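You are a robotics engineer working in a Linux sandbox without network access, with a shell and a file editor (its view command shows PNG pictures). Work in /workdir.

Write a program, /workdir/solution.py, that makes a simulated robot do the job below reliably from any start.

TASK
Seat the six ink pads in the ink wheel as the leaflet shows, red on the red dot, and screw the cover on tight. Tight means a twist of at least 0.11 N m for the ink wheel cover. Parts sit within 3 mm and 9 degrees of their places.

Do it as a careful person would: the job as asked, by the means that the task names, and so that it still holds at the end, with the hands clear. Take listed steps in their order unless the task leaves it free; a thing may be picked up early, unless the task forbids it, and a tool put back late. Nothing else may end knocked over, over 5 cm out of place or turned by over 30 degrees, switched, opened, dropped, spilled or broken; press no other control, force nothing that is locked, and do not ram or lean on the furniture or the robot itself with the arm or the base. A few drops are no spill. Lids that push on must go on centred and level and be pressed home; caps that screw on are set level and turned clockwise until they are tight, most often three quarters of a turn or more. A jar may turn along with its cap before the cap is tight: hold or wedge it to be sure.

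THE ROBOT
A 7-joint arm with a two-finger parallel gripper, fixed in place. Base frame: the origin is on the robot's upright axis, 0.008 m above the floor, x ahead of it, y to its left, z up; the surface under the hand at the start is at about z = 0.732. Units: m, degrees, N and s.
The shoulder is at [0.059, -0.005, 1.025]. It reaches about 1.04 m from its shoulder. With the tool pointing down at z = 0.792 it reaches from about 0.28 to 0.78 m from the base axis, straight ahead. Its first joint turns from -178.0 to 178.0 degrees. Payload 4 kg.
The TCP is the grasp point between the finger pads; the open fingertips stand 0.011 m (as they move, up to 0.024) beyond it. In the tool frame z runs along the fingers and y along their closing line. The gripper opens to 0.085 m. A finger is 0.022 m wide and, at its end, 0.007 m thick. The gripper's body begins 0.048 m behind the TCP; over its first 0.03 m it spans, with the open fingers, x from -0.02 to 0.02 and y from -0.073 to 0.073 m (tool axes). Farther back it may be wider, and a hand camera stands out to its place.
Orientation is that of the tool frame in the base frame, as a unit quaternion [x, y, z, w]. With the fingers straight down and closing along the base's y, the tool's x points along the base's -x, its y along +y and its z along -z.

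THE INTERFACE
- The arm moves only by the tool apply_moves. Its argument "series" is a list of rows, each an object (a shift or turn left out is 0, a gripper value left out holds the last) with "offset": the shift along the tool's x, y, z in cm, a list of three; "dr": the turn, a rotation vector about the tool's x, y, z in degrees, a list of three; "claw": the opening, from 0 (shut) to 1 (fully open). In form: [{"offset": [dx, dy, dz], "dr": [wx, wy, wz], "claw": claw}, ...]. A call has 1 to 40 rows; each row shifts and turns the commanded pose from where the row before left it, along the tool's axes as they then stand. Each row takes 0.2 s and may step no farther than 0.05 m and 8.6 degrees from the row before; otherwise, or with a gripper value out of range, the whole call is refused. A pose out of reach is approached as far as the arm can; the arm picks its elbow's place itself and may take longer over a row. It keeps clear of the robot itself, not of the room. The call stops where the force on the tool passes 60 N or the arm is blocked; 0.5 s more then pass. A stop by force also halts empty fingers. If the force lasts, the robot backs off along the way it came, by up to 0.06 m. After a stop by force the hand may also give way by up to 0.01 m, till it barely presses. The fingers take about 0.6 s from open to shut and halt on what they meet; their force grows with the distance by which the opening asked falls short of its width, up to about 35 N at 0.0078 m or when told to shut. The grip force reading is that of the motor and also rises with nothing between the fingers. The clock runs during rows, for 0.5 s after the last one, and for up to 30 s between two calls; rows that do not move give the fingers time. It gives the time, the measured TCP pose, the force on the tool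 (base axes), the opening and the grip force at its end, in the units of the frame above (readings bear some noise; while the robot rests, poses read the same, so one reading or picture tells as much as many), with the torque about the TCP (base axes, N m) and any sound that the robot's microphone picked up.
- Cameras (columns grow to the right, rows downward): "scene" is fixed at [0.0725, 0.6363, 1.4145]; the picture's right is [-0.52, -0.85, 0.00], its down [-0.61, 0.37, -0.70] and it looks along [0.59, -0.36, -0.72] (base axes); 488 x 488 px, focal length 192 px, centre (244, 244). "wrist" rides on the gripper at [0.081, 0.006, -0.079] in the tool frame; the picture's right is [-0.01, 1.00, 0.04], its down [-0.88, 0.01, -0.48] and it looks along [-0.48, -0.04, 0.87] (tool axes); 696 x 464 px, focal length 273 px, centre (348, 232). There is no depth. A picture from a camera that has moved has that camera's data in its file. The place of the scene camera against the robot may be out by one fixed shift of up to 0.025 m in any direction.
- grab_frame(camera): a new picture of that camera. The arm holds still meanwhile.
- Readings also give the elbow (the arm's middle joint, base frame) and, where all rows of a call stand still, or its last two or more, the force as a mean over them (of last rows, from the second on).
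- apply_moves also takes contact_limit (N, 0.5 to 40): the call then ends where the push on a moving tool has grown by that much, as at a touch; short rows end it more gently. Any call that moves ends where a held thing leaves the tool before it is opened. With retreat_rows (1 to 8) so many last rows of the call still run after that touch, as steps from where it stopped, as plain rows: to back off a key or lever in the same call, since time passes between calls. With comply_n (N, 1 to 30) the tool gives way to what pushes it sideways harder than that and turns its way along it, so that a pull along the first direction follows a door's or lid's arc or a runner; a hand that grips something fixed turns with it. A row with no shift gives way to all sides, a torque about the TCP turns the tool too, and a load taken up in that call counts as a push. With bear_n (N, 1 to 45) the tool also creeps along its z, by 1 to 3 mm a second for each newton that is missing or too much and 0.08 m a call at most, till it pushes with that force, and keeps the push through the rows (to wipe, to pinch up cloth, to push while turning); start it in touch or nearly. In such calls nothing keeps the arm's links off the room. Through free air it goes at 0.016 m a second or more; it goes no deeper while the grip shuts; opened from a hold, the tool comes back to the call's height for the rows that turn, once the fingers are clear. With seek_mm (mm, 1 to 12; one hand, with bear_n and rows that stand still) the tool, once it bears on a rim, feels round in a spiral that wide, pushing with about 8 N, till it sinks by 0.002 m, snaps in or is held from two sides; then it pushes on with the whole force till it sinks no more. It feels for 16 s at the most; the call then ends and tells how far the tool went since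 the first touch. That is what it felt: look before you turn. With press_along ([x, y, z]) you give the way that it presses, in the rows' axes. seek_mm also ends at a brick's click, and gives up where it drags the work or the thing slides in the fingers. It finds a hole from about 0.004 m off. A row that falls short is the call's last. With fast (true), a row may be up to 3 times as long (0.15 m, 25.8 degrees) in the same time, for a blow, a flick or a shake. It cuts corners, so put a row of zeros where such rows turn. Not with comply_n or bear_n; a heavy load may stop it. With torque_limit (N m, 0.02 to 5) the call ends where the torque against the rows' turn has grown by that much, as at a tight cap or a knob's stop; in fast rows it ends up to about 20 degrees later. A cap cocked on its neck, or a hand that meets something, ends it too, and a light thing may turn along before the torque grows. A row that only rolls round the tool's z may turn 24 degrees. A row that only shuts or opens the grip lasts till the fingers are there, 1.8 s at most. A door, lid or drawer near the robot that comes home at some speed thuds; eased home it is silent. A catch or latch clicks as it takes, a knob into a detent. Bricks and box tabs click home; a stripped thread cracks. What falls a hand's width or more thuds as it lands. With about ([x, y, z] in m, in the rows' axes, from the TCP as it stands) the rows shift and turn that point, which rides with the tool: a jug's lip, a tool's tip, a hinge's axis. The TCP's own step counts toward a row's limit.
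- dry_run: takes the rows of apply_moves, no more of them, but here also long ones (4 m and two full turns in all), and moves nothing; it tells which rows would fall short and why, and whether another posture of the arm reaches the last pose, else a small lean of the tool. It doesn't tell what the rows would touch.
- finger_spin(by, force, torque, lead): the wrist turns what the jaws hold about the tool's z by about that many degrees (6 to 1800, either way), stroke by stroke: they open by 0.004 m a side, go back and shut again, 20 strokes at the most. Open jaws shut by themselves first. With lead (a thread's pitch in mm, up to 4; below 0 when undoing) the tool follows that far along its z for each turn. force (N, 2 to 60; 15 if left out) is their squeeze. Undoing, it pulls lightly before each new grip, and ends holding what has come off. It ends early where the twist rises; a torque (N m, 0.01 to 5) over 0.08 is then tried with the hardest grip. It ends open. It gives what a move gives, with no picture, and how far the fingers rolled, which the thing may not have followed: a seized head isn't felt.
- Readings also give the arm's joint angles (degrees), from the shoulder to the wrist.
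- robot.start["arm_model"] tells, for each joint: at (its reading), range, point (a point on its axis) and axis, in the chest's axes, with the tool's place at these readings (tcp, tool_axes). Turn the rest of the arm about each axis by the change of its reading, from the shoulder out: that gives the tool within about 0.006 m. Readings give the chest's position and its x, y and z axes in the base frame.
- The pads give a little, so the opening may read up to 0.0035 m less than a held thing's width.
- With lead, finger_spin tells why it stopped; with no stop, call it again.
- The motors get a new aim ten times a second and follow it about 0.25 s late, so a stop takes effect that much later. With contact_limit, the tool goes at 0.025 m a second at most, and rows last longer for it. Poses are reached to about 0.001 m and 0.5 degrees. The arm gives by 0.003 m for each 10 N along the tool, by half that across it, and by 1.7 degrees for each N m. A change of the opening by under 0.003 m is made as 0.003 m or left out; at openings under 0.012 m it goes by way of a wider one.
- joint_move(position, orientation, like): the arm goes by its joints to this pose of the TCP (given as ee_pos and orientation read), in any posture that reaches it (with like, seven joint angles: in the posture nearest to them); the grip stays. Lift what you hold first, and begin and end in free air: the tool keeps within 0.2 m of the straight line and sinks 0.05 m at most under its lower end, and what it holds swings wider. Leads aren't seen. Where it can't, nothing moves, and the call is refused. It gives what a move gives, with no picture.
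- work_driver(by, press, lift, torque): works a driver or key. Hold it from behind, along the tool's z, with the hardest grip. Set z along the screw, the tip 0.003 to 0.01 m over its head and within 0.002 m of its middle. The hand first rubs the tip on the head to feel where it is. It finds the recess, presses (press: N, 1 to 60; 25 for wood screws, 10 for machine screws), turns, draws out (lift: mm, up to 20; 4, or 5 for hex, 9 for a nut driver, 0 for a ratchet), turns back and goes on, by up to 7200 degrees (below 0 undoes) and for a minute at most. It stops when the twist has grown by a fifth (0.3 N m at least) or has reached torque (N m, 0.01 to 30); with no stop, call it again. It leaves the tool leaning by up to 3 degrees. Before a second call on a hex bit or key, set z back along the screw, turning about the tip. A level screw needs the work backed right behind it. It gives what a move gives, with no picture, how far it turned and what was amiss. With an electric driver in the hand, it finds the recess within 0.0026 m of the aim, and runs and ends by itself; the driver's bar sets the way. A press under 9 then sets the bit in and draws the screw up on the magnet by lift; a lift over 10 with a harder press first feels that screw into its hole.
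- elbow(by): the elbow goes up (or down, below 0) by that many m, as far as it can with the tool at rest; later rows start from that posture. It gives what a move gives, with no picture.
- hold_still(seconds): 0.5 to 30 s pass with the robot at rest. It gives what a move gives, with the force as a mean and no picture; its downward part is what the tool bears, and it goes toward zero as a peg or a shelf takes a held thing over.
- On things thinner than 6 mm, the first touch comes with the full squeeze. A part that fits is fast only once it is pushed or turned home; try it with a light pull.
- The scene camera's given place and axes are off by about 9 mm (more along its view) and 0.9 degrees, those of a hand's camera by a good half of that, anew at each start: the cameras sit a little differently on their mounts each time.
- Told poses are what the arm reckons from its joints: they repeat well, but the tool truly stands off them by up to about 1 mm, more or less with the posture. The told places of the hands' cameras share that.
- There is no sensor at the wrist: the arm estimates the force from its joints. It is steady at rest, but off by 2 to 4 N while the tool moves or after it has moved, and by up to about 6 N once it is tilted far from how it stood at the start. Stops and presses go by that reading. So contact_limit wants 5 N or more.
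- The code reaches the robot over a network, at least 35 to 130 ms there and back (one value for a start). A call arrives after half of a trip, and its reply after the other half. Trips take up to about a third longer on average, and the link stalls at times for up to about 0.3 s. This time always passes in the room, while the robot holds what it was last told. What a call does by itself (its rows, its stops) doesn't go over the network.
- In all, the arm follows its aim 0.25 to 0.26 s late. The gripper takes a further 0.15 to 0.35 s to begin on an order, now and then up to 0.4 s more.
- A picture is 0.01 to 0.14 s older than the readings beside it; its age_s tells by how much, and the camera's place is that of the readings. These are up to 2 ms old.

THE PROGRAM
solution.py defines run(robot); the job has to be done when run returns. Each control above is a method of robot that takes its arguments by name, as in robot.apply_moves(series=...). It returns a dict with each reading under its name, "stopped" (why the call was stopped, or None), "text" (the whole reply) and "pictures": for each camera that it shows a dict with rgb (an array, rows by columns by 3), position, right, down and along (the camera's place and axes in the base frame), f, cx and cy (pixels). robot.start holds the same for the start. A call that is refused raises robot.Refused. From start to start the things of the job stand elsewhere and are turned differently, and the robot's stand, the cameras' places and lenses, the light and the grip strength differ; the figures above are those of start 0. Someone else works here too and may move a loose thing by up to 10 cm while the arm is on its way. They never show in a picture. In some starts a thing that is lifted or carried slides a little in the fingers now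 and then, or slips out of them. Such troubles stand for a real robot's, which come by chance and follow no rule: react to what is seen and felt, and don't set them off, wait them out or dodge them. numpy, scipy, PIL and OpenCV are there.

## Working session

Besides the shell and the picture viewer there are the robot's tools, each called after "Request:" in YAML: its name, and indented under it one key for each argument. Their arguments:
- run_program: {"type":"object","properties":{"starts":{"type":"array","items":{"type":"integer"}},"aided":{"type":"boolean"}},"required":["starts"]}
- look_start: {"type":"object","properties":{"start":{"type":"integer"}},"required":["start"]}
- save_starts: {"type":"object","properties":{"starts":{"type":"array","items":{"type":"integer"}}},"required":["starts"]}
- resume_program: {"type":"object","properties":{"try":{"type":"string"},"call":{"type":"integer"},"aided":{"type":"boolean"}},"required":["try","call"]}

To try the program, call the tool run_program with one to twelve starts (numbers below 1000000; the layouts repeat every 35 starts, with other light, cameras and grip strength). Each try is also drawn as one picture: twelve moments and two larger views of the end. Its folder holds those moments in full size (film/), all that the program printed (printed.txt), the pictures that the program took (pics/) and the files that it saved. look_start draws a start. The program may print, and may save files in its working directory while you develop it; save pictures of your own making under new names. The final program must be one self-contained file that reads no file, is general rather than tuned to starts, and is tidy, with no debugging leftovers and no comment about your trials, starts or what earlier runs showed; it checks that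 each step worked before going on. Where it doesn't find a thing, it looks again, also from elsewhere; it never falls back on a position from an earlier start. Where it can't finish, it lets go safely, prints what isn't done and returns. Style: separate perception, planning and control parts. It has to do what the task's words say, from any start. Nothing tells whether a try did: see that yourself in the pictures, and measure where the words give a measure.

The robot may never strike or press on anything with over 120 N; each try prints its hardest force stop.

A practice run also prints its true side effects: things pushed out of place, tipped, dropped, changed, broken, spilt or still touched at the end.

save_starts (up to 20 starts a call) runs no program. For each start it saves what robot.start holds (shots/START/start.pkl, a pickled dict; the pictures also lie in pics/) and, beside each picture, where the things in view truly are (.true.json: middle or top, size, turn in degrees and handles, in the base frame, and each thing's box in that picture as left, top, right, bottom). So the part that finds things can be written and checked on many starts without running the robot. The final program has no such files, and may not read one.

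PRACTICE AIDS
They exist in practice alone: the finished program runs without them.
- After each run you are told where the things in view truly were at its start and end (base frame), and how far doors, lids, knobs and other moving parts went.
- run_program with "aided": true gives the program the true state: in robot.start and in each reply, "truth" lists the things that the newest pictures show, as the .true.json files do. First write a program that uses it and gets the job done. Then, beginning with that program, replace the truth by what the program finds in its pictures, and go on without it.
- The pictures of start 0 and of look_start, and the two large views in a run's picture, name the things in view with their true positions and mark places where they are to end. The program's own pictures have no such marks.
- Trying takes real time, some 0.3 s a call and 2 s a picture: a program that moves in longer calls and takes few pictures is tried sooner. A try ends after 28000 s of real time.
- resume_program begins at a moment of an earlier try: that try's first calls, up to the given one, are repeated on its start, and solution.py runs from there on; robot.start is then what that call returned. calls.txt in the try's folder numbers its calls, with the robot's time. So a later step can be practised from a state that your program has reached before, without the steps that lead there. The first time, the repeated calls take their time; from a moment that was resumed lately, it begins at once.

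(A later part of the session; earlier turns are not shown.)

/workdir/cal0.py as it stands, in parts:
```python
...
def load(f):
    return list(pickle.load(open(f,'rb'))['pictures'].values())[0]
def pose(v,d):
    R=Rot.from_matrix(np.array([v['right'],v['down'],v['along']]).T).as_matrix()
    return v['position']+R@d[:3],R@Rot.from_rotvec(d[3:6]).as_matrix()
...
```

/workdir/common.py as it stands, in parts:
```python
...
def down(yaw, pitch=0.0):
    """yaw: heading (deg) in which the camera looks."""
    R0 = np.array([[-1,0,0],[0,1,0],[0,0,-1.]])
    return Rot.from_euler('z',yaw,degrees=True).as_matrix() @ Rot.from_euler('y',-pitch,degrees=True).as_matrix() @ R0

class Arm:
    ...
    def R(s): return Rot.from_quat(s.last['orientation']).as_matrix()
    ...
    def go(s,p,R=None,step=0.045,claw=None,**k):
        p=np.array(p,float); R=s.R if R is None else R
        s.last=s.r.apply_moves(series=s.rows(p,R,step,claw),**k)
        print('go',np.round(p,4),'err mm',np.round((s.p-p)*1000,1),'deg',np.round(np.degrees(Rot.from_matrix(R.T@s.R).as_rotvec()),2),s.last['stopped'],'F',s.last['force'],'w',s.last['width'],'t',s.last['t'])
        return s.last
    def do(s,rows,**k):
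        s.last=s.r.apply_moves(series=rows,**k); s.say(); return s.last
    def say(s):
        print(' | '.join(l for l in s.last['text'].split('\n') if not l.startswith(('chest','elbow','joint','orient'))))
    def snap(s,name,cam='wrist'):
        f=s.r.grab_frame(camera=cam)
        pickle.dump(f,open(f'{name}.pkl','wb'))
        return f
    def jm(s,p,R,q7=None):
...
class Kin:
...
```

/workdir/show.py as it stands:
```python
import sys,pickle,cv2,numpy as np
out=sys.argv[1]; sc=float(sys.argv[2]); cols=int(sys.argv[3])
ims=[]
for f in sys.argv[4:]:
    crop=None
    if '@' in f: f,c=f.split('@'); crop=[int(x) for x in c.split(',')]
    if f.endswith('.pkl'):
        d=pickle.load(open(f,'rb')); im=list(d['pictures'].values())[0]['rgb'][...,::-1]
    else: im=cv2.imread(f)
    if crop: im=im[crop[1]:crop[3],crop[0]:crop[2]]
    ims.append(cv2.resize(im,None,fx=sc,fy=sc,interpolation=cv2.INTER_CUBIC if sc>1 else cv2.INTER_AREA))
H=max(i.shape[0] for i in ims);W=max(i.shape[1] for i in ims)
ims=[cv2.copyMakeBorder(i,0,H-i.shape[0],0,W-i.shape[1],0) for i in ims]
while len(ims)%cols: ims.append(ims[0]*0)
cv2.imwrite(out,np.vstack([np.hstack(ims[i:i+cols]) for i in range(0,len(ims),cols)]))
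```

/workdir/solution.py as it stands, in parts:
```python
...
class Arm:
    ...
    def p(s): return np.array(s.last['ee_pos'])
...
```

View /workdir/pics/a.png

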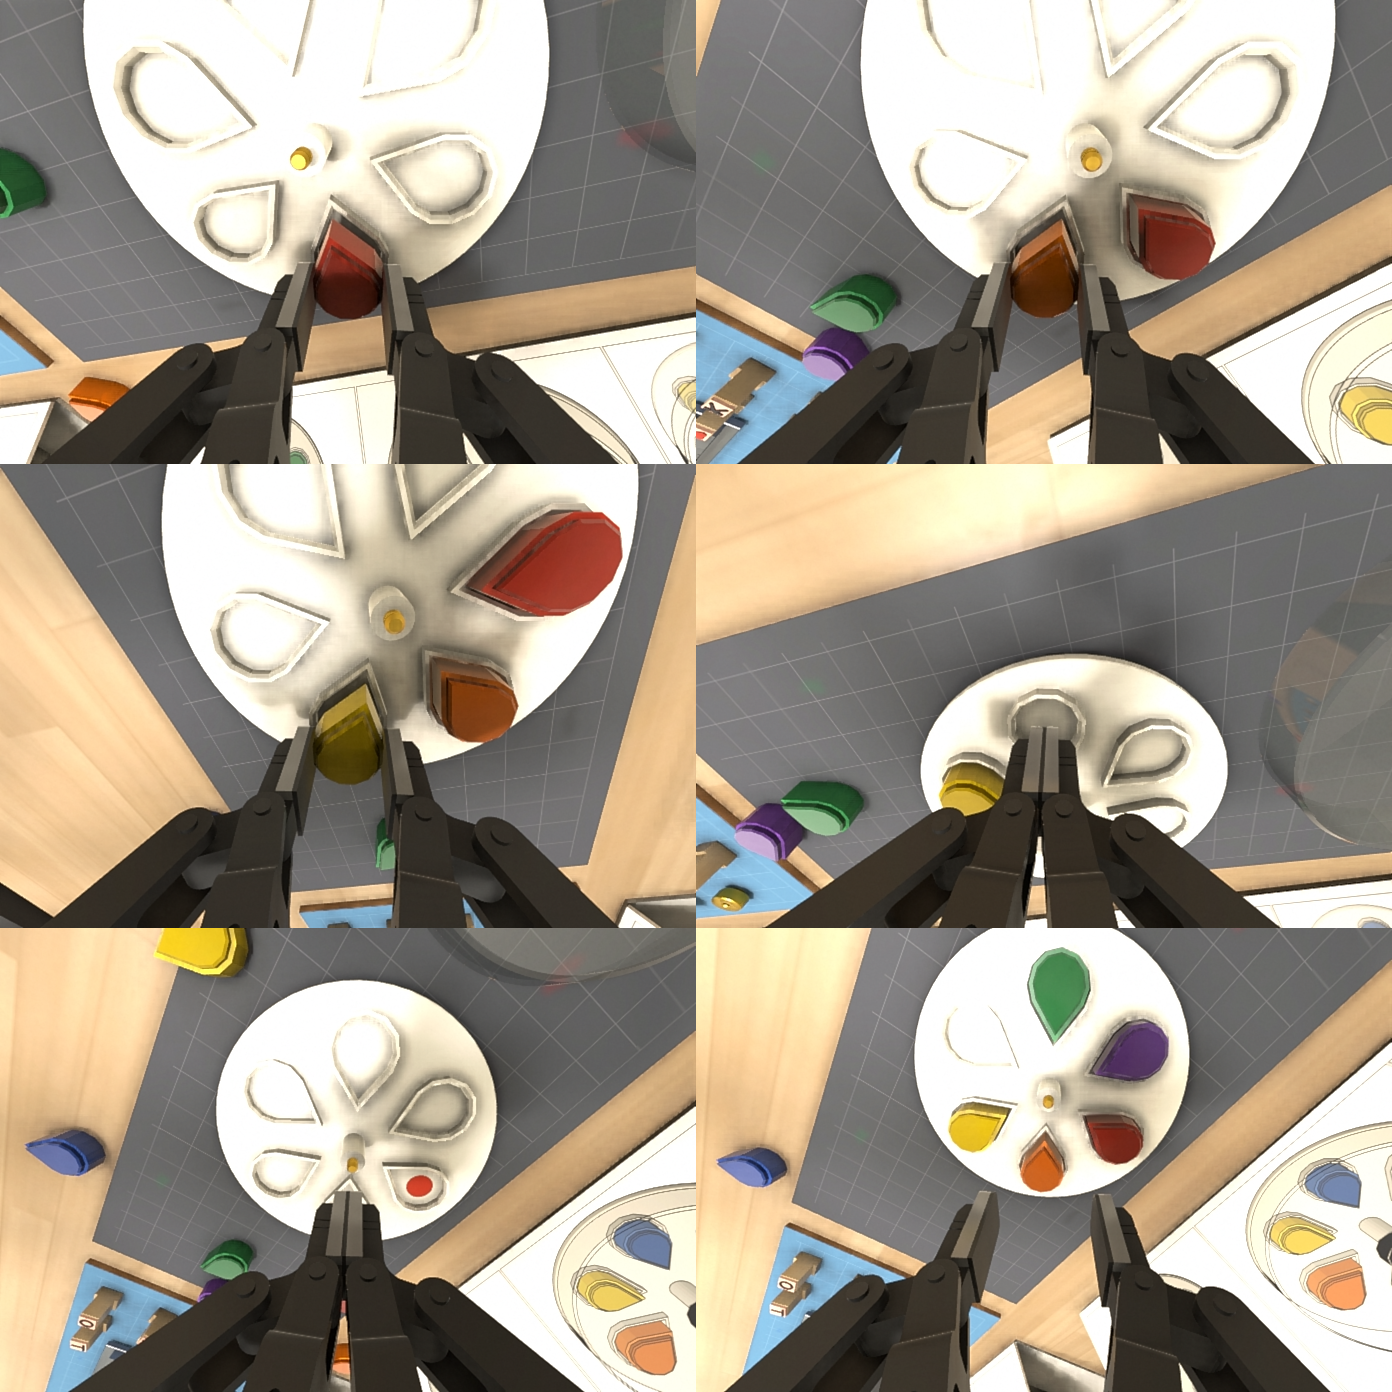

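```bash
cd /workdir; tail -3 runs/006_start0/calls.txt | cut -c1-200; cat > exp4.py <<'E'
def run(robot):
    a=Arm(robot); a.kin=Kin(pickle.load(open('/workdir/shots/0/start.pkl','rb'))) if 'arm_model' not in robot.start else Kin(robot.start)
    print(list(robot.start))
    b=np.array([.6244,.2041]);wy=-4.73
    u=lambda d:np.array([np.cos(np.radians(d)),np.sin(np.radians(d))])
    def tr(n):
        f=a.snap(n); print('TRUTH',[(t['name'][-5:],t['centre'],t['yaw'],t['tilt']) for t in f['truth'] if t['name'] in('ink wheel base','ink wheel cover')])
    k=3;h=-84+90;c=np.array([.44,.019])+0.0057*u(h);H=wy-60*k;t=b+0.0574*u(H);o=165;z=.732
    a.jm([*c,0.88],down(h+o));a.do([{'claw':0.5}])
    a.go([*c,z+0.06],down(h+o));a.go([*c,z+0.0235+0.008],down(h+o),step=.005,contact_limit=8)
    a.do([{'claw':0}]);a.go([*c,0.88],down(h+o))
    a.jm([*t,0.88],down(H+o));a.go([*t,0.75+.0315+.012],down(H+o));a.snap(f'h{k}');pickle.dump(a.last,open(f'r{k}.pkl','wb'))
    a.do([{'offset':[0,0,0.1]}]*22,contact_limit=6)
    a.do([{'claw':0.48}]);a.go([*t,0.88],down(H+o))
    print('COVER')
    c=np.array([.621,.403]);R=down(106)
    a.jm([*c,0.88],R);a.do([{'claw':0.6}]);a.go([*c,0.82],R);a.go([*c,0.7865-0.016+0.0235],R,step=.005,contact_limit=8)
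    a.do([{'claw':0}]);a.go([*c,0.88],R);tr('c0');a.go([*b,0.88],R);a.go([*b,0.825],R);tr('c1');pickle.dump(a.last,open(f'rc.pkl','wb'))
    a.do([{'offset':[0,0,0.1]}]*25,contact_limit=6);tr('c2')
    for i in range(3):
        a.last=robot.finger_spin(by=360,force=30,torque=0.15,lead=2);a.say();tr(f's{i}')
    a.go([*b,0.88]);tr('e')
E
cat common.py exp4.py > solution.py
```

```text
111 261.9 s apply_moves
112 274.5 s joint_move
113 274.6 s grab_frame
```

Request:
resume_program:
  try: "006_start0"
  call: 112
  aided: true

```text
start 0: the program ran to its end; ended at 432 s after 32 calls; force stops 0; side effects: none; picture: runs/007_start0/film.png
truly, at the start (base frame, m): ink wheel base middle [0.625, 0.204, 0.761], turned -95.0 degrees; petal ink pad middle [0.701, 0.07, 0.749], turned -165.0 degrees; petal ink pad middle [0.507, 0.257, 0.749], turned -43.0 degrees; petal ink pad middle [0.448, 0.086, 0.742], turned -82.0 degrees; petal ink pad middle [0.587, 0.047, 0.749], turned -55.0 degrees; petal ink pad middle [0.6, -0.01, 0.749], turned 82.0 degrees; ink wheel cover middle [0.621, 0.403, 0.763], turned 91.0 degrees; type holder middle [0.525, -0.316, 0.755], turned -95.0 degrees; letter t block middle [0.493, -0.136, 0.754], turned -86.0 degrees; heart block middle [0.55, -0.141, 0.754], turned -98.0 degrees; project board middle [0.567, -0.32, 0.735], turned -95.0 degrees; clamp frame middle [0.639, -0.326, 0.754], turned -95.0 degrees; letter y block middle [0.607, -0.146, 0.754], turned -89.0 degrees; letter o block middle [0.498, -0.083, 0.754], turned -91.0 degrees; frame rest middle [0.639, -0.326, 0.744], turned -95.0 degrees; letter k block middle [0.555, -0.088, 0.754], turned -102.0 degrees
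truly, at the end (base frame, m): ink wheel base middle [0.624, 0.204, 0.761], turned -95.0 degrees; petal ink pad middle [0.676, 0.2, 0.761], turned -94.0 degrees; petal ink pad middle [0.646, 0.158, 0.761], turned -154.0 degrees; petal ink pad middle [0.595, 0.162, 0.761], turned 146.0 degrees; petal ink pad middle [0.526, 0.023, 0.749], turned 123.0 degrees; petal ink pad middle [0.603, 0.251, 0.761], turned 26.0 degrees; petal ink pad middle [0.653, 0.246, 0.761], turned -35.0 degrees; ink wheel cover middle [0.624, 0.204, 0.776], turned -175.0 degrees; project board middle [0.619, 0.239, 0.735], turned -95.0 degrees; ink wheel leaflet middle [0.899, 0.213, 0.874], turned -91.0 degrees; letter o block middle [0.498, -0.083, 0.754], turned -91.0 degrees; letter t block middle [0.493, -0.136, 0.754], turned -86.0 degrees
_force: 0.0
go [0.621 0.403 0.82 ] err mm [0.1 0.2 0.3] deg [-0.16 -0.02 -0.1 ] None F [0.9, 1.2, 1.6] w 0.0512 t 319.7
go [0.621 0.403 0.794] err mm [ 0.  -0.1  0.9] deg [0.32 0.05 0.31] None F [1.4, 0.6, 2.1] w 0.0512 t 321.5
t: 323.2 | ee_pos: [0.621, 0.4031, 0.794] | force: [-0.9, 3.0, 3.5] | mean force: [-0.12, 3.08, 3.1] | wrist_torque: [-0.63, -0.16, -0.12] | width: 0.0307 | finger_force: 34.7
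go [0.621 0.403 0.88 ] err mm [-0.2 -0.6  0. ] deg [ 0.16  0.02 -0.26] None F [0.5, 2.5, -0.2] w 0.0307 t 324.2
TRUTH [(' base', [0.625, 0.203, 0.761], -95.0, 0), ('cover', [0.621, 0.402, 0.848], 91.0, 0)]
go [0.6244 0.2041 0.88  ] err mm [-0.5  0.5 -0.7] deg [0.   0.   0.06] None F [0.3, 1.3, 0.5] w 0.0307 t 325.9
go [0.6244 0.2041 0.825 ] err mm [ 0.2 -0.2  0.5] deg [0.07 0.09 0.15] None F [1.8, 2.1, 2.4] w 0.0307 t 326.9
TRUTH [(' base', [0.625, 0.203, 0.761], -95.0, 0), ('cover', [0.624, 0.204, 0.794], 91.0, 0)]
t: 331.6 | ee_pos: [0.6244, 0.2037, 0.8105] | force: [2.7, 2.0, 2.2] | wrist_torque: [-0.4, 0.7, 0.09] | width: 0.0307 | finger_force: 34.3 | stopped in row 20: the force on the tool changed by as much as was asked; the commanded pose now lies on the row's line, as far along as the tool got
TRUTH [(' base', [0.625, 0.204, 0.761], -95.0, 0), ('cover', [0.625, 0.204, 0.779], 91.0, 0)]
t: 365.6 | ee_pos: [0.6245, 0.2045, 0.8094] | force: [0.5, 1.0, 1.4] | mean force: [0.36, 0.71, 1.34] | wrist_torque: [-0.2, 0.16, -0.15] | width: 0.0454 | finger_force: 0.0 | fingers rolled: 360.0 | strokes: 4
TRUTH [(' base', [0.625, 0.204, 0.761], -95.0, 0), ('cover', [0.625, 0.204, 0.778], 91.0, 0)]
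t: 399.4 | ee_pos: [0.6249, 0.2036, 0.8092] | force: [0.2, 1.7, 1.1] | mean force: [-0.14, 1.34, 1.18] | wrist_torque: [-0.26, -0.06, 0.09] | width: 0.0451 | finger_force: 0.0 | fingers rolled: 360.0 | strokes: 4
TRUTH [(' base', [0.625, 0.204, 0.761], -95.0, 0), ('cover', [0.625, 0.204, 0.777], 91.0, 0)]
t: 430.1 | ee_pos: [0.6249, 0.2052, 0.8093] | force: [0.5, 1.8, 1.0] | mean force: [0.38, 1.76, 0.9] | wrist_torque: [-0.41, 0.1, -0.11] | width: 0.0451 | finger_force: 0.0 | fingers rolled: 231.0 | strokes: 4 | stopped: the twist at the wrist rose to the torque asked for
TRUTH [(' base', [0.624, 0.204, 0.761], -95.0, 0), ('cover', [0.624, 0.204, 0.776], -175.0, 0)]
go [0.6244 0.2041 0.88  ] err mm [-0.5 -0.3 -0.3] deg [0.09 0.07 0.  ] None F [0.4, 1.6, 1.2] w 0.0451 t 431.2
TRUTH [(' base', [0.624, 0.204, 0.761], -95.0, 0), ('cover', [0.624, 0.204, 0.776], -175.0, 0)]
```

```bash
cd /workdir; R=$(ls -d runs/007*); head -12 $R/printed.txt | sed -E 's/wrist_torque[^|]*\| //; s/mean force[^|]*\| //' | cut -c1-300; python3 show.py pics/a.png 1 2 $R/c1.pkl $R/e.pkl
```

```text
['stopped', 'text', 't', 'ee_pos', 'orientation', 'force', 'wrist_torque', 'width', 'finger_force', 'joint angles', 'elbow', 'chest position', 'chest axes', 'truth', 'pictures', 'arm_model']
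jm [0.4457 0.0196 0.88  ] err mm [ 0.7  0.4 -0.1] deg [0.13 0.22 0.06] None F [0.5, 3.1, 1.3] [  3.  23.   0. 112.   0.  45. -12.] [3.0, 22.9, 0.3, 112.3, -0.2, 44.6, -11.7] t 281.1
t: 282.4 | ee_pos: [0.4457, 0.0197, 0.88] | force: [1.3, 2.0, 1.8] | width: 0.0442 | finger_force: 0.0
go [0.4457 0.0196 0.792 ] err mm [-0.6 -0.3 -0.2] deg [-0.01 -0.11  0.06] None F [0.4, 1.6, 3.6] w 0.0442 t 283.6
go [0.4457 0.0196 0.7635] err mm [0.  0.6 0. ] deg [-0.01 -0.11  0.06] None F [0.7, 0.9, 2.4] w 0.0442 t 285.5
t: 287.4 | ee_pos: [0.4457, 0.0202, 0.7639] | force: [0.6, 1.1, 2.3] | width: 0.0301 | finger_force: 35.2
go [0.4457 0.0196 0.88  ] err mm [ 0.2 -0.3  0. ] deg [0.   0.   0.06] None F [1.7, 2.5, 1.4] w 0.0301 t 288.8
jm [0.5672 0.2088 0.88  ] err mm [ -67.  -132.4    2.1] deg [  0.2   -0.44 110.37] the held thing left the tool; the commanded pose is now the measured one F [-0.1, 1.0, 2.6] [ 22.  41.   0.  79.   0.  61. 138.] [9.2, 29.2, -1.0, 100.4, 1.1, 50.5, 39.2] t 292.7
go [0.5672 0.2088 0.7935] err mm [ 1.3 -1.1  0. ] deg [ 0.23 -0.04  0.44] None F [1.1, 0.8, 2.8] w 0.0 t 296.1
t: 301.6 | ee_pos: [0.568, 0.2074, 0.7743] | force: [-0.3, 3.0, 3.9] | width: 0.0 | finger_force: 26.0 | stopped in row 22: the force on the tool changed by as much as was asked; the commanded pose now lies on the row's line, as far along as the tool got
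t: 303.5 | ee_pos: [0.5687, 0.2076, 0.7772] | force: [0.3, -1.6, 5.8] | width: 0.0387 | finger_force: 0.1
go [0.5672 0.2088 0.88  ] err mm [-0.7  0.3 -2.8] deg [ 0.06  0.34 -0.28] None F [1.6, 1.5, 2.8] w 0.0413 t 305.1
```

View /workdir/pics/a.png

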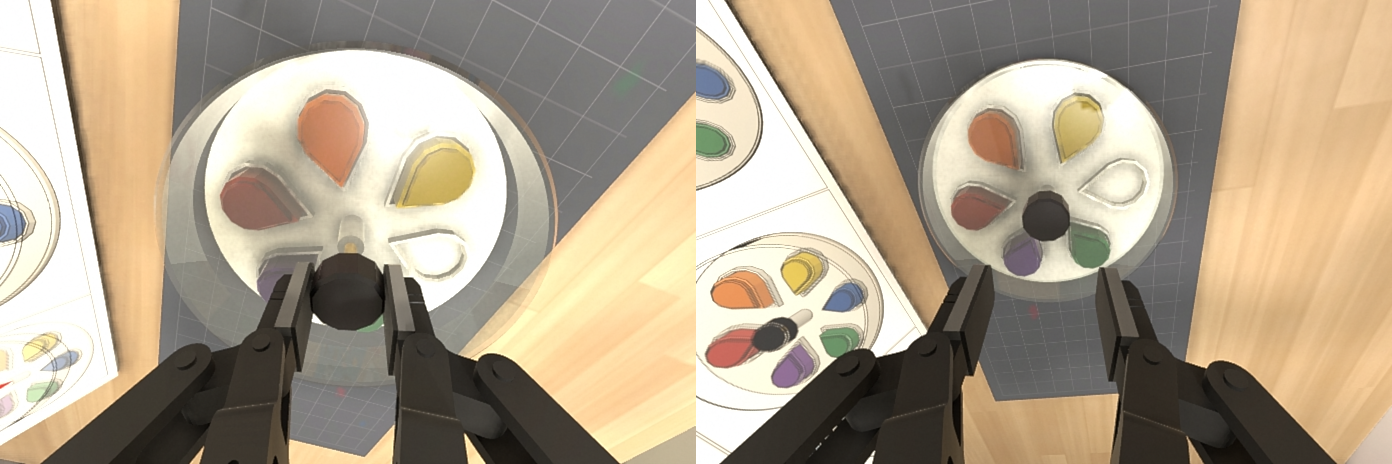

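```bash
cd /workdir; tail -5 runs/007_start0/calls.txt; cat > exp5.py <<'E'
def run(robot):
    a=Arm(robot)
    def tr(n):
        l=a.last
        T=robot.grab_frame(camera='scene')['truth']
        print(n,l['ee_pos'][2],l['wrist_torque'][2],l['force'][2],l['joint angles'][6],l.get('fingers rolled'),l['stopped'],[x for x in l['text'].split('\n') if 'sound' in x or 'hear' in x],[(t['centre'][2],t['yaw']) for t in T if t['name'] in('ink wheel base','ink wheel cover')])
    tr('start')
    for tq in (0.03,0.06,0.09,0.11,0.15,0.2,0.25,0.3,0.4,0.6):
        a.last=robot.finger_spin(by=200 if tq<0.05 else 40,force=30,torque=tq,lead=1.25);tr(tq)
E
cat common.py exp5.py > solution.py
```

```text
140 399.8 s grab_frame
141 430.1 s finger_spin
142 430.2 s grab_frame
143 431.2 s apply_moves
144 431.5 s grab_frame
```

Request:
resume_program:
  try: "007_start0"
  call: 139
  aided: true

```text
start 0: the program ran to its end; ended at 553 s after 21 calls; force stops 0; side effects: none; picture: runs/008_start0/film.png
truly, at the start (base frame, m): ink wheel base middle [0.625, 0.204, 0.761], turned -95.0 degrees; petal ink pad middle [0.701, 0.07, 0.749], turned -165.0 degrees; petal ink pad middle [0.507, 0.257, 0.749], turned -43.0 degrees; petal ink pad middle [0.448, 0.086, 0.742], turned -82.0 degrees; petal ink pad middle [0.587, 0.047, 0.749], turned -55.0 degrees; petal ink pad middle [0.6, -0.01, 0.749], turned 82.0 degrees; ink wheel cover middle [0.621, 0.403, 0.763], turned 91.0 degrees; type holder middle [0.525, -0.316, 0.755], turned -95.0 degrees; letter t block middle [0.493, -0.136, 0.754], turned -86.0 degrees; heart block middle [0.55, -0.141, 0.754], turned -98.0 degrees; project board middle [0.567, -0.32, 0.735], turned -95.0 degrees;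 clamp frame middle [0.639, -0.326, 0.754], turned -95.0 degrees; letter y block middle [0.607, -0.146, 0.754], turned -89.0 degrees; letter o block middle [0.498, -0.083, 0.754], turned -91.0 degrees; frame rest middle [0.639, -0.326, 0.744], turned -95.0 degrees; letter k block middle [0.555, -0.088, 0.754], turned -102.0 degrees
truly, at the end (base frame, m): ink wheel base middle [0.624, 0.204, 0.761], turned -163.0 degrees; petal ink pad middle [0.64, 0.155, 0.761], turned -163.0 degrees; petal ink pad middle [0.59, 0.166, 0.761], turned 137.0 degrees; petal ink pad middle [0.574, 0.215, 0.761], turned 77.0 degrees; petal ink pad middle [0.416, 0.231, 0.742], turned -162.0 degrees; petal ink pad middle [0.659, 0.242, 0.761], turned -42.0 degrees; petal ink pad middle [0.674, 0.193, 0.761], turned -103.0 degrees; ink wheel cover middle [0.624, 0.204, 0.776], turned 119.0 degrees; project board middle [0.619, 0.239, 0.735], turned -95.0 degrees; ink wheel leaflet middle [0.899, 0.213, 0.874], turned -91.0 degrees; letter o block middle [0.498, -0.083, 0.754], turned -91.0 degrees; letter t block middle [0.493, -0.136, 0.754], turned -86.0 degrees
start 0.8118 -0.09 2.3 -85.7 360.0 None [] [(0.761, -95.0), (0.777, 93.0)]
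0.03 0.8128 -0.07 1.1 -16.8 101.0 the twist at the wrist rose to the torque asked for [] [(0.761, -95.0), (0.776, -8.0)]
0.06 0.8129 -0.18 0.6 -50.8 40.0 None [] [(0.761, -95.0), (0.776, -48.0)]
0.09 0.8128 -0.08 1.7 -85.2 40.0 None [] [(0.761, -95.0), (0.776, -88.0)]
0.11 0.8123 0.01 4.0 -119.2 40.0 None [] [(0.761, -95.0), (0.776, -128.0)]
0.15 0.8126 -0.06 2.9 -154.1 22.0 the twist at the wrist rose to the torque asked for [] [(0.761, -95.0), (0.776, -169.0)]
0.2 0.8131 -0.1 1.6 -113.7 2.0 the twist at the wrist rose to the torque asked for [] [(0.761, -95.0), (0.776, -172.0)]
0.25 0.8133 -0.08 1.2 -117.2 2.0 the twist at the wrist rose to the torque asked for [] [(0.761, -98.0), (0.776, -174.0)]
0.3 0.8133 -0.11 2.7 -125.5 2.0 the twist at the wrist rose to the torque asked for [] [(0.761, -108.0), (0.776, 177.0)]
0.4 0.8138 0.02 2.7 -155.1 21.0 the twist at the wrist rose to the torque asked for [] [(0.761, -140.0), (0.776, 144.0)]
0.6 0.8151 0.09 0.7 -127.8 27.0 the twist at the wrist rose to the torque asked for [] [(0.761, -163.0), (0.776, 119.0)]
```

```bash
cd /workdir; grep finger_spin runs/008_start0/calls.txt; cat > exp6.py <<'E'
def run(robot):
    a=Arm(robot)
    def tr(n,pic=True):
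        l=a.last
        T=robot.grab_frame(camera='scene')['truth'] if pic else []
        print(n,l['ee_pos'][2],'Tz',l['wrist_torque'][2],'Fz',l['force'][2],'yaw %.1f'%np.degrees(np.arctan2(-a.R[1,0],-a.R[0,0])),l['width'],(l['stopped'] or '')[:40],[x for x in l['text'].split('\n') if 'sound' in x or 'hear' in x],[t['yaw'] for t in T if t['name'] in('ink wheel base','ink wheel cover')])
    def do(rows,**k): a.last=robot.apply_moves(series=rows,**k)
    tr('start')
    do([{'dr':[0,0,-15]}]*10);do([{'claw':0}]);tr('grip')
    for i in range(17):
        do([{'dr':[0,0,2]}]*2);tr(i,i%3==1)
    for i in range(5):
        do([{}]*3+[{'dr':[0,0,1]}]*3,bear_n=15);tr('bear')
    do([{'dr':[0,0,-1]}]*3);tr('back')
    do([{'claw':0.55}]);tr('open')
E
cat common.py exp6.py > solution.py
```

```text
137 369.7 s finger_spin
139 403.3 s finger_spin
141 442.3 s finger_spin
143 448.6 s finger_spin
145 454.5 s finger_spin
147 460.7 s finger_spin
149 474.0 s finger_spin
151 493.3 s finger_spin
153 505.3 s finger_spin
155 517.5 s finger_spin
157 530.7 s finger_spin
159 553.1 s finger_spin
```

Request:
resume_program:
  try: "008_start0"
  call: 147
  aided: true

```text
start 0: the program ran to its end; ended at 497 s after 41 calls; force stops 0; side effects: none; picture: runs/009_start0/film.png
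truly, at the start (base frame, m): ink wheel base middle [0.625, 0.204, 0.761], turned -95.0 degrees; petal ink pad middle [0.701, 0.07, 0.749], turned -165.0 degrees; petal ink pad middle [0.507, 0.257, 0.749], turned -43.0 degrees; petal ink pad middle [0.448, 0.086, 0.742], turned -82.0 degrees; petal ink pad middle [0.587, 0.047, 0.749], turned -55.0 degrees; petal ink pad middle [0.6, -0.01, 0.749], turned 82.0 degrees; ink wheel cover middle [0.621, 0.403, 0.763], turned 91.0 degrees; type holder middle [0.525, -0.316, 0.755], turned -95.0 degrees; letter t block middle [0.493, -0.136, 0.754], turned -86.0 degrees; heart block middle [0.55, -0.141, 0.754], turned -98.0 degrees; project board middle [0.567, -0.32, 0.735], turned -95.0 degrees; clamp frame middle [0.639, -0.326, 0.754], turned -95.0 degrees; letter y block middle [0.607, -0.146, 0.754], turned -89.0 degrees; letter o block middle [0.498, -0.083, 0.754], turned -91.0 degrees; frame rest middle [0.639, -0.326, 0.744], turned -95.0 degrees; letter k block middle [0.555, -0.088, 0.754], turned -102.0 degrees
truly, at the end (base frame, m): ink wheel base middle [0.625, 0.204, 0.761], turned -95.0 degrees; petal ink pad middle [0.676, 0.2, 0.761], turned -95.0 degrees; petal ink pad middle [0.646, 0.158, 0.761], turned -155.0 degrees; petal ink pad middle [0.595, 0.162, 0.761], turned 145.0 degrees; petal ink pad middle [0.416, 0.231, 0.742], turned -162.0 degrees; petal ink pad middle [0.603, 0.251, 0.761], turned 25.0 degrees; petal ink pad middle [0.654, 0.246, 0.761], turned -35.0 degrees; ink wheel cover middle [0.625, 0.204, 0.776], turned -172.0 degrees; project board middle [0.619, 0.239, 0.735], turned -95.0 degrees; ink wheel leaflet middle [0.899, 0.213, 0.874], turned -91.0 degrees; letter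 o block middle [0.498, -0.083, 0.754], turned -91.0 degrees; letter t block middle [0.493, -0.136, 0.754], turned -86.0 degrees
start 0.8121 Tz 0.01 Fz 4.0 yaw 65.3 0.0445  [] [-95.0, -128.0]
grip 0.8123 Tz -0.17 Fz 1.3 yaw -144.8 0.0294  [] [-95.0, -128.0]
0 0.8122 Tz -0.18 Fz 0.1 yaw -148.6 0.0294  [] []
1 0.8122 Tz -0.04 Fz 0.6 yaw -152.6 0.0294  [] [-95.0, -136.0]
2 0.8123 Tz 0.04 Fz 1.0 yaw -156.8 0.0294  [] []
3 0.8123 Tz 0.03 Fz 1.2 yaw -160.7 0.0294  [] []
4 0.8123 Tz -0.1 Fz 2.8 yaw -164.8 0.0294  [] [-95.0, -148.0]
5 0.8123 Tz -0.13 Fz 2.3 yaw -168.6 0.0294  [] []
6 0.8123 Tz -0.04 Fz 1.2 yaw -172.5 0.0294  [] []
7 0.8123 Tz -0.02 Fz 0.5 yaw -176.6 0.0294  [] [-95.0, -160.0]
8 0.8123 Tz 0.01 Fz 3.5 yaw 179.5 0.0294  [] []
9 0.8123 Tz -0.07 Fz 3.8 yaw 175.6 0.0294  [] []
10 0.8123 Tz 0.04 Fz 2.3 yaw 171.5 0.0294  [] [-95.0, -172.0]
11 0.8124 Tz 0.53 Fz 2.7 yaw 168.3 0.0294  [] []
12 0.8125 Tz 0.41 Fz 2.3 yaw 164.4 0.0294  [] []
13 0.8129 Tz 0.63 Fz 2.9 yaw 160.4 0.0291  [] [-95.0, -173.0]
14 0.813 Tz 0.66 Fz 3.8 yaw 156.6 0.0291  [] []
15 0.8131 Tz 0.55 Fz 4.0 yaw 152.2 0.0294  [] []
16 0.8132 Tz 0.55 Fz 3.8 yaw 148.4 0.0294  [] [-95.0, -173.0]
bear 0.813 Tz 0.38 Fz 15.5 yaw 144.8 0.0291  [] [-95.0, -174.0]
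bear 0.813 Tz 0.53 Fz 15.0 yaw 142.6 0.0291  [] [-95.0, -174.0]
bear 0.8128 Tz 0.71 Fz 13.5 yaw 139.5 0.0291  [] [-95.0, -174.0]
bear 0.8127 Tz 0.78 Fz 13.9 yaw 136.5 0.0294  [] [-95.0, -174.0]
bear 0.8127 Tz 0.53 Fz 15.0 yaw 133.1 0.0294  [] [-95.0, -174.0]
back 0.8127 Tz -0.28 Fz 16.0 yaw 134.7 0.0294  [] [-95.0, -172.0]
open 0.8125 Tz -0.07 Fz 1.6 yaw 134.7 0.0464  [] [-95.0, -172.0]
```

```bash
mkdir -p /workdir/src; cd /workdir
cat > src/0_head.py <<'E'
"""Seat six ink pads in the ink wheel as its leaflet shows, then screw the cover on.

The file has five parts: geometry, perception, planning, control and the job itself.
Lengths are in metres and angles in degrees. The parts' sizes are given at nominal
scale; their true scale is measured on the wheel.
"""
import itertools
from dataclasses import dataclass, replace

import cv2
import numpy as np
from scipy import ndimage
from scipy.optimize import least_squares, linear_sum_assignment
from scipy.spatial.transform import Rotation

E
cat > src/1_geometry.py <<'E'
# =====================================================================================
# Geometry
# =====================================================================================

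UP = np.array([0.0, 0.0, 1.0])
TABLE_HINT = 0.732          # rough height of the table, only to begin the search

WHEEL_RADIUS = 0.086
PLATE_HEIGHT = 0.0118
POCKET_DISTANCE = 0.0555    # from the stud to the middle of a pocket's round end
POCKET_WALL = 0.006
DOT_RADIUS = 0.0087
STUD_HEIGHT = 0.032         # above the plate
MAT_HEIGHT = 0.0065

PAD_RADIUS = 0.015
PAD_TIP = 0.026
PAD_BODY = 0.016
PAD_HEIGHT = 0.020
INK_SHRINK = 0.88

COVER_HEIGHT = 0.027
KNOB_RADIUS = 0.0148
KNOB_FOOT = 0.032
KNOB_TOP = 0.0466
THREAD_PITCH_MM = 1.25
THREAD_DEPTH = 0.003

MAX_OPENING = 0.085


def wrap(angle):
    return (angle + 180.0) % 360.0 - 180.0


def bearing(vector):
    return float(np.degrees(np.arctan2(vector[1], vector[0])))


def direction(angle):
    """Level unit vector(s) with this bearing."""
    a = np.radians(angle)
    return np.stack([np.cos(a), np.sin(a), np.zeros_like(a)], axis=-1)


def unit(vector):
    return vector / np.maximum(np.linalg.norm(vector, axis=-1, keepdims=True), 1e-12)


def level_distance(a, b):
    return np.linalg.norm(np.asarray(a)[..., :2] - np.asarray(b)[..., :2], axis=-1)


def at_height(point, z):
    return np.array([point[0], point[1], z])


def rotation(vector):
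    """Rotation matrix of a rotation vector in degrees."""
    return cv2.Rodrigues(np.radians(np.asarray(vector, float)))[0]


def rotation_vector(matrix):
    return Rotation.from_matrix(matrix).as_rotvec(degrees=True)


def angle_between(a, b):
    return float(np.degrees(np.arctan2(np.linalg.norm(np.cross(a, b)), np.dot(a, b))))


def swing(a, b):
    """Rotation vector of the shortest turn from a to b."""
    return unit(np.cross(a, b)) * angle_between(a, b)


class Pose:
    """A rigid frame: axes in the columns of R, origin at p."""

    def __init__(self, p=(0.0, 0.0, 0.0), R=None):
        self.p = np.array(p, float)
        self.R = np.eye(3) if R is None else np.array(R, float)

    def __matmul__(self, other):
        return Pose(self.p + self.R @ other.p, self.R @ other.R)

    def inverse(self):
        return Pose(-self.R.T @ self.p, self.R.T)

    def apply(self, points):
        return np.asarray(points) @ self.R.T + self.p

    def local(self, points):
        return (np.asarray(points) - self.p) @ self.R

    def shifted(self, offset):
        return Pose(self.p + offset, self.R)

    def at_height(self, z):
        return Pose(at_height(self.p, z), self.R)

    def nudged(self, step):
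        """Moved along its own axes by step[:3] millimetres and step[3:] degrees."""
        return self @ Pose(np.asarray(step[:3]) / 1000.0, rotation(step[3:6]))

    @property
    def yaw(self):
        return bearing(self.R[:, 0])

    @property
    def tilt(self):
        return angle_between(self.R[:, 2], UP)


def upright(point, yaw):
    return Pose(point, rotation(UP * yaw))


def prism(outline, levels):
    """Corners of a convex solid: the outline at each (shrink, height) level."""
    return np.vstack([outline * shrink + UP * z for shrink, z in levels])


def pad_outline(scale):
    """A pad's frame has its origin under the round end's middle, the tip toward -x."""
    arc = PAD_RADIUS * direction(np.arange(-120.0, 121.0, 30.0))
    return scale * np.vstack([arc, [-PAD_TIP, 0.0, 0.0]])


def pad_solids(scale):
    outline = pad_outline(1.0)
    body = prism(outline, [(1.0, 0.0), (1.0, PAD_BODY)])
    ink = prism(outline, [(INK_SHRINK, PAD_BODY), (INK_SHRINK, PAD_HEIGHT - 0.001),
                          (INK_SHRINK - 0.05, PAD_HEIGHT)])
    return [scale * body, scale * ink]


def knob_solids(scale):
    """The cover's frame has its origin in the middle of its lower rim."""
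    outline = KNOB_RADIUS * direction(np.arange(0.0, 360.0, 30.0))
    head = prism(outline, [(1.0, KNOB_FOOT), (1.0, KNOB_TOP - 0.0012), (0.92, KNOB_TOP)])
    neck = prism(outline, [(0.6, COVER_HEIGHT), (0.6, KNOB_FOOT)])
    return [scale * head, scale * neck]


def tip_reach(opening):
    """How far the fingertips stand beyond the TCP at this opening."""
    return float(np.sqrt(0.057 ** 2 - (opening / 2 - 0.005) ** 2)) - 0.033


def box(xs, ys, zs):
    return np.array(list(itertools.product(xs, ys, zs)))


def finger_solids(opening):
    """Convex solids, in the tool's frame, that enclose both fingers."""
    half, tip = opening / 2, tip_reach(opening)
    finger = [
        box((-0.011, 0.011), (half, half + 0.0075), (tip - 0.038, tip)),
        np.vstack([box((-0.008, 0.008), (half + 0.007, half + 0.013), (tip - 0.006,)),
                   box((-0.008, 0.008), (half + 0.007, half + 0.016), (tip - 0.038,))]),
        np.vstack([box((-0.0135, 0.0135), (half, half + 0.020), (tip - 0.038,)),
                   box((-0.020, 0.020), (0.0, half + 0.045), (tip - 0.075,))])]
    return finger + [solid * (1, -1, 1) for solid in finger]


@dataclass(frozen=True)
class Wheel:
    """The wheel: the middle of its plate's top, the red dot's bearing and the kit's scale."""
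    centre: np.ndarray
    yaw: float
    scale: float

    @property
    def radius(self):
        return WHEEL_RADIUS * self.scale

    @property
    def mat_z(self):
        return self.centre[2] - PLATE_HEIGHT * self.scale

    @property
    def table_z(self):
        return self.mat_z - MAT_HEIGHT

    def seat(self, slot):
        """A seated pad's pose; slots count clockwise from the red dot."""
        yaw = self.yaw - 60.0 * slot
        return upright(self.centre + POCKET_DISTANCE * self.scale * direction(yaw), yaw)


E
cat > src/2_views.py <<'E'
# =====================================================================================
# Perception
# =====================================================================================

class View:
    """One picture, with its camera's pose and, for the hand's camera, the hand's state."""

    def __init__(self, picture, tool=None, opening=None, mount_error=(0.0,) * 6):
        axes = np.column_stack([picture["right"], picture["down"], picture["along"]])
        self.told = Pose(picture["position"], Rotation.from_matrix(axes).as_matrix())
        self.rgb = np.asarray(picture["rgb"], np.float32)
        self.f = picture["f"]
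        self.middle = np.array([picture["cx"], picture["cy"]]) - 0.5
        self.tool, self.opening = tool, opening
        self.correct(mount_error)

    def correct(self, mount_error):
        """Set the camera's true pose and mark the pixels that the fingers leave free."""
        self.camera = self.told.nudged(mount_error)
        hidden = np.zeros(self.rgb.shape[:2], np.uint8)
        if self.tool is not None:
            hidden = cv2.dilate(self.silhouette(finger_solids(self.opening), self.tool),
                                np.ones((5, 5), np.uint8))
        self.free = 1 - hidden

    def project(self, points, camera=None):
        local = (camera or self.camera).local(points)
        return self.f * local[..., :2] / np.maximum(local[..., 2:], 1e-3) + self.middle

    def on_plane(self, pixels, z, camera=None):
        """Where the rays through these pixels meet the level plane at z."""
        camera = camera or self.camera
        flat = (np.asarray(pixels, float) - self.middle) / self.f
        rays = np.concatenate([flat, np.ones_like(flat[..., :1])], axis=-1) @ camera.R.T
        return camera.p + rays * (z - camera.p[2]) / np.minimum(rays[..., 2:], -1e-3)

    def sample(self, pixels, image=None):
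        """Values at a 2-D array of pixel places; zero outside the picture."""
        pixels = np.clip(pixels, -1e4, 1e4).astype(np.float32)
        return cv2.remap(self.rgb if image is None else image, pixels[..., 0], pixels[..., 1],
                         cv2.INTER_LINEAR)

    def shows(self, pixels):
        """Which pixels lie within the picture and clear of the fingers."""
        rows, columns = self.free.shape
        x, y = np.moveaxis(np.rint(np.clip(pixels, -1, 1e4)).astype(int), -1, 0)
        within = (x >= 1) & (x < columns - 1) & (y >= 1) & (y < rows - 1)
        return within & (self.free[y.clip(0, rows - 1), x.clip(0, columns - 1)] > 0)

    def silhouette(self, solids, pose):
        mask = np.zeros(self.rgb.shape[:2], np.uint8)
        for solid in solids:
            corners = np.clip(self.project(pose.apply(solid)), -2e3, 2e3)
            cv2.fillConvexPoly(mask, cv2.convexHull(np.rint(corners * 16).astype(np.int32)), 1,
                               shift=4)
        return mask


class Chart:
    """A square, level grid onto which views are redrawn as if seen from straight above."""

    def __init__(self, centre, half, step):
        self.step = step
        self.size = int(round(2 * half / step)) + 1
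        self.corner = np.asarray(centre) - (half, half, 0.0)
        self.points = self.point(np.dstack(np.meshgrid(*[np.arange(self.size)] * 2)))

    def point(self, cells):
        cells = np.asarray(cells, float)
        return self.corner + self.step * np.concatenate([cells, 0 * cells[..., :1]], axis=-1)

    def cell(self, points):
        cells = np.rint((np.asarray(points)[..., :2] - self.corner[:2]) / self.step)
        return cells.astype(int).clip(0, self.size - 1)

    def read(self, image, points):
        cells = self.cell(points)
        return image[cells[..., 1], cells[..., 0]]

    def draw(self, view):
        """The view's colours on the grid, and which cells it shows."""
        pixels = view.project(self.points)
        return view.sample(pixels), view.shows(pixels)

    def disc(self, radius):
        size = 2 * int(round(radius / self.step)) + 1
        return cv2.getStructuringElement(cv2.MORPH_ELLIPSE, (size, size))


def peaks(score, spacing, least, count):
    """The highest local maxima of an image as (value, (column, row)), best first."""
    score, found = score.astype(np.float32), []
    while len(found) < count:
        _, best, _, cell = cv2.minMaxLoc(score)
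        if best < least:
            break
        found.append((best, cell))
        cv2.circle(score, cell, int(spacing), float(least) - 1.0, -1)
    return found


E
cat > src/3_wheel.py <<'E'
# ---- the wheel ----------------------------------------------------------------------

def spot_wheel(view, z):
    """Places, best first with their scores, where a view shows a pale disc on dark ground."""
    chart = Chart((0.0, 0.0, z), 1.0, 0.005)
    rgb, shown = chart.draw(view)
    shown = shown.astype(np.float32)
    paleness = np.log(rgb.min(axis=2) + 10.0) * shown
    offsets = Chart((0.0, 0.0, 0.0), 0.13, chart.step).points
    radius = np.linalg.norm(offsets, axis=2)
    sector = np.floor(np.arctan2(offsets[..., 1], offsets[..., 0]) / np.pi * 4) % 8

    def mean_over(cells):
        kernel = cells.astype(np.float32) / cells.sum()
        share = cv2.filter2D(shown, -1, kernel)
        return np.where(share > 0.4, cv2.filter2D(paleness, -1, kernel) / (share + 1e-6), np.nan)

    contrasts = [mean_over((sector == k) & (radius > 0.03) & (radius < 0.078))
                 - mean_over((sector == k) & (radius > 0.095) & (radius < 0.118))
                 for k in range(8)]
    score = np.sort(np.nan_to_num(contrasts), axis=0)[:6].mean(axis=0)
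    distance = np.linalg.norm(chart.points[..., :2], axis=2)
    score[(distance < 0.3) | (distance > 0.9)] = 0.0
    return [(value, chart.point(cell)) for value, cell in peaks(score, 30, 0.25, 2)]


E
cat > build.sh <<'E'
#!/bin/bash
# usage: build.sh [dev wrapper files...]
cd /workdir; cat src/[0-9]*.py > sol.py; cat sol.py "$@" > solution.py
E
chmod +x build.sh; cat src/[0-9]*.py > sol.py; cat > t.py <<'E'
from sol import *
import pickle,json,time
for i in range(35):
    s=pickle.load(open(f'shots/{i}/start.pkl','rb'))
    b=[t for c in ('scene','wrist') for t in json.load(open(f'shots/{i}/pics/000_{c}.true.json'))['things'] if t['name']=='ink wheel base'][0]['centre']
    tool=Pose(s['ee_pos'],Rotation.from_quat(s['orientation']).as_matrix());t0=time.time()
    print(i,[[(round(v,2),int(1000*level_distance(p,b))) for v,p in spot_wheel(V,TABLE_HINT+.025)] for V in (View(s['pictures']['scene']),View(s['pictures']['wrist'],tool,s['width']))],end=' ;  ' if i%2==0 else '\n')
print(time.time()-t0)
E
python3 t.py
```

```text
0 [[(0.91, 36), (0.36, 614)], [(0.31, 5)]] ;  1 [[(0.88, 2), (0.28, 638)], [(0.79, 23)]]
2 [[(0.66, 4), (0.26, 617)], [(0.7, 13)]] ;  3 [[(0.95, 16), (0.28, 473)], [(0.98, 14), (0.27, 672)]]
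4 [[(0.86, 13)], [(0.89, 2)]] ;  5 [[(0.72, 21)], [(0.58, 11), (0.53, 218)]]
6 [[(0.83, 20)], [(0.54, 9), (0.26, 422)]] ;  7 [[(0.73, 14), (0.46, 260)], [(0.34, 16)]]
8 [[(0.97, 27)], [(0.71, 15)]] ;  9 [[(0.83, 25), (0.27, 643)], [(0.87, 7)]]
10 [[(1.04, 7), (0.28, 1126)], [(0.66, 17)]] ;  11 [[(0.91, 12), (0.34, 709)], [(0.78, 13)]]
12 [[(0.83, 37), (0.46, 663)], [(0.6, 5)]] ;  13 [[(0.7, 11), (0.38, 1100)], [(0.45, 18)]]
14 [[(0.78, 15), (0.3, 758)], [(0.47, 25)]] ;  15 [[(0.75, 27), (0.4, 643)], [(0.53, 11), (0.26, 720)]]
16 [[(0.97, 19), (0.45, 1012)], [(0.47, 27)]] ;  17 [[(1.09, 13), (0.29, 1017)], [(0.45, 6)]]
18 [[(0.74, 14)], [(0.53, 10)]] ;  19 [[(0.69, 41)], [(0.68, 19), (0.26, 489)]]
20 [[(0.88, 24)], [(0.85, 8)]] ;  21 [[(1.0, 14), (0.28, 705)], [(0.73, 12)]]
22 [[(0.72, 23), (0.26, 648)], [(0.69, 11)]] ;  23 [[(0.74, 33), (0.26, 620)], [(0.74, 2)]]
24 [[(0.86, 15)], [(0.7, 10)]] ;  25 [[(1.01, 26), (0.27, 334)], [(0.8, 10)]]
26 [[(0.86, 25), (0.41, 684)], [(0.74, 19)]] ;  27 [[(0.91, 7), (0.41, 255)], [(0.92, 7)]]
28 [[(1.01, 7), (0.37, 715)], [(0.86, 7)]] ;  29 [[(0.58, 68), (0.32, 758)], [(0.67, 12)]]
30 [[(0.89, 4)], [(0.85, 7)]] ;  31 [[(0.62, 27), (0.46, 906)], [(0.49, 5)]]
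32 [[(0.82, 13), (0.27, 1090)], [(0.3, 8)]] ;  33 [[(1.0, 15), (0.34, 716)], [(0.96, 17)]]
34 [[(0.84, 16), (0.27, 670)], [(0.75, 11)]] ;  0.504880428314209
```

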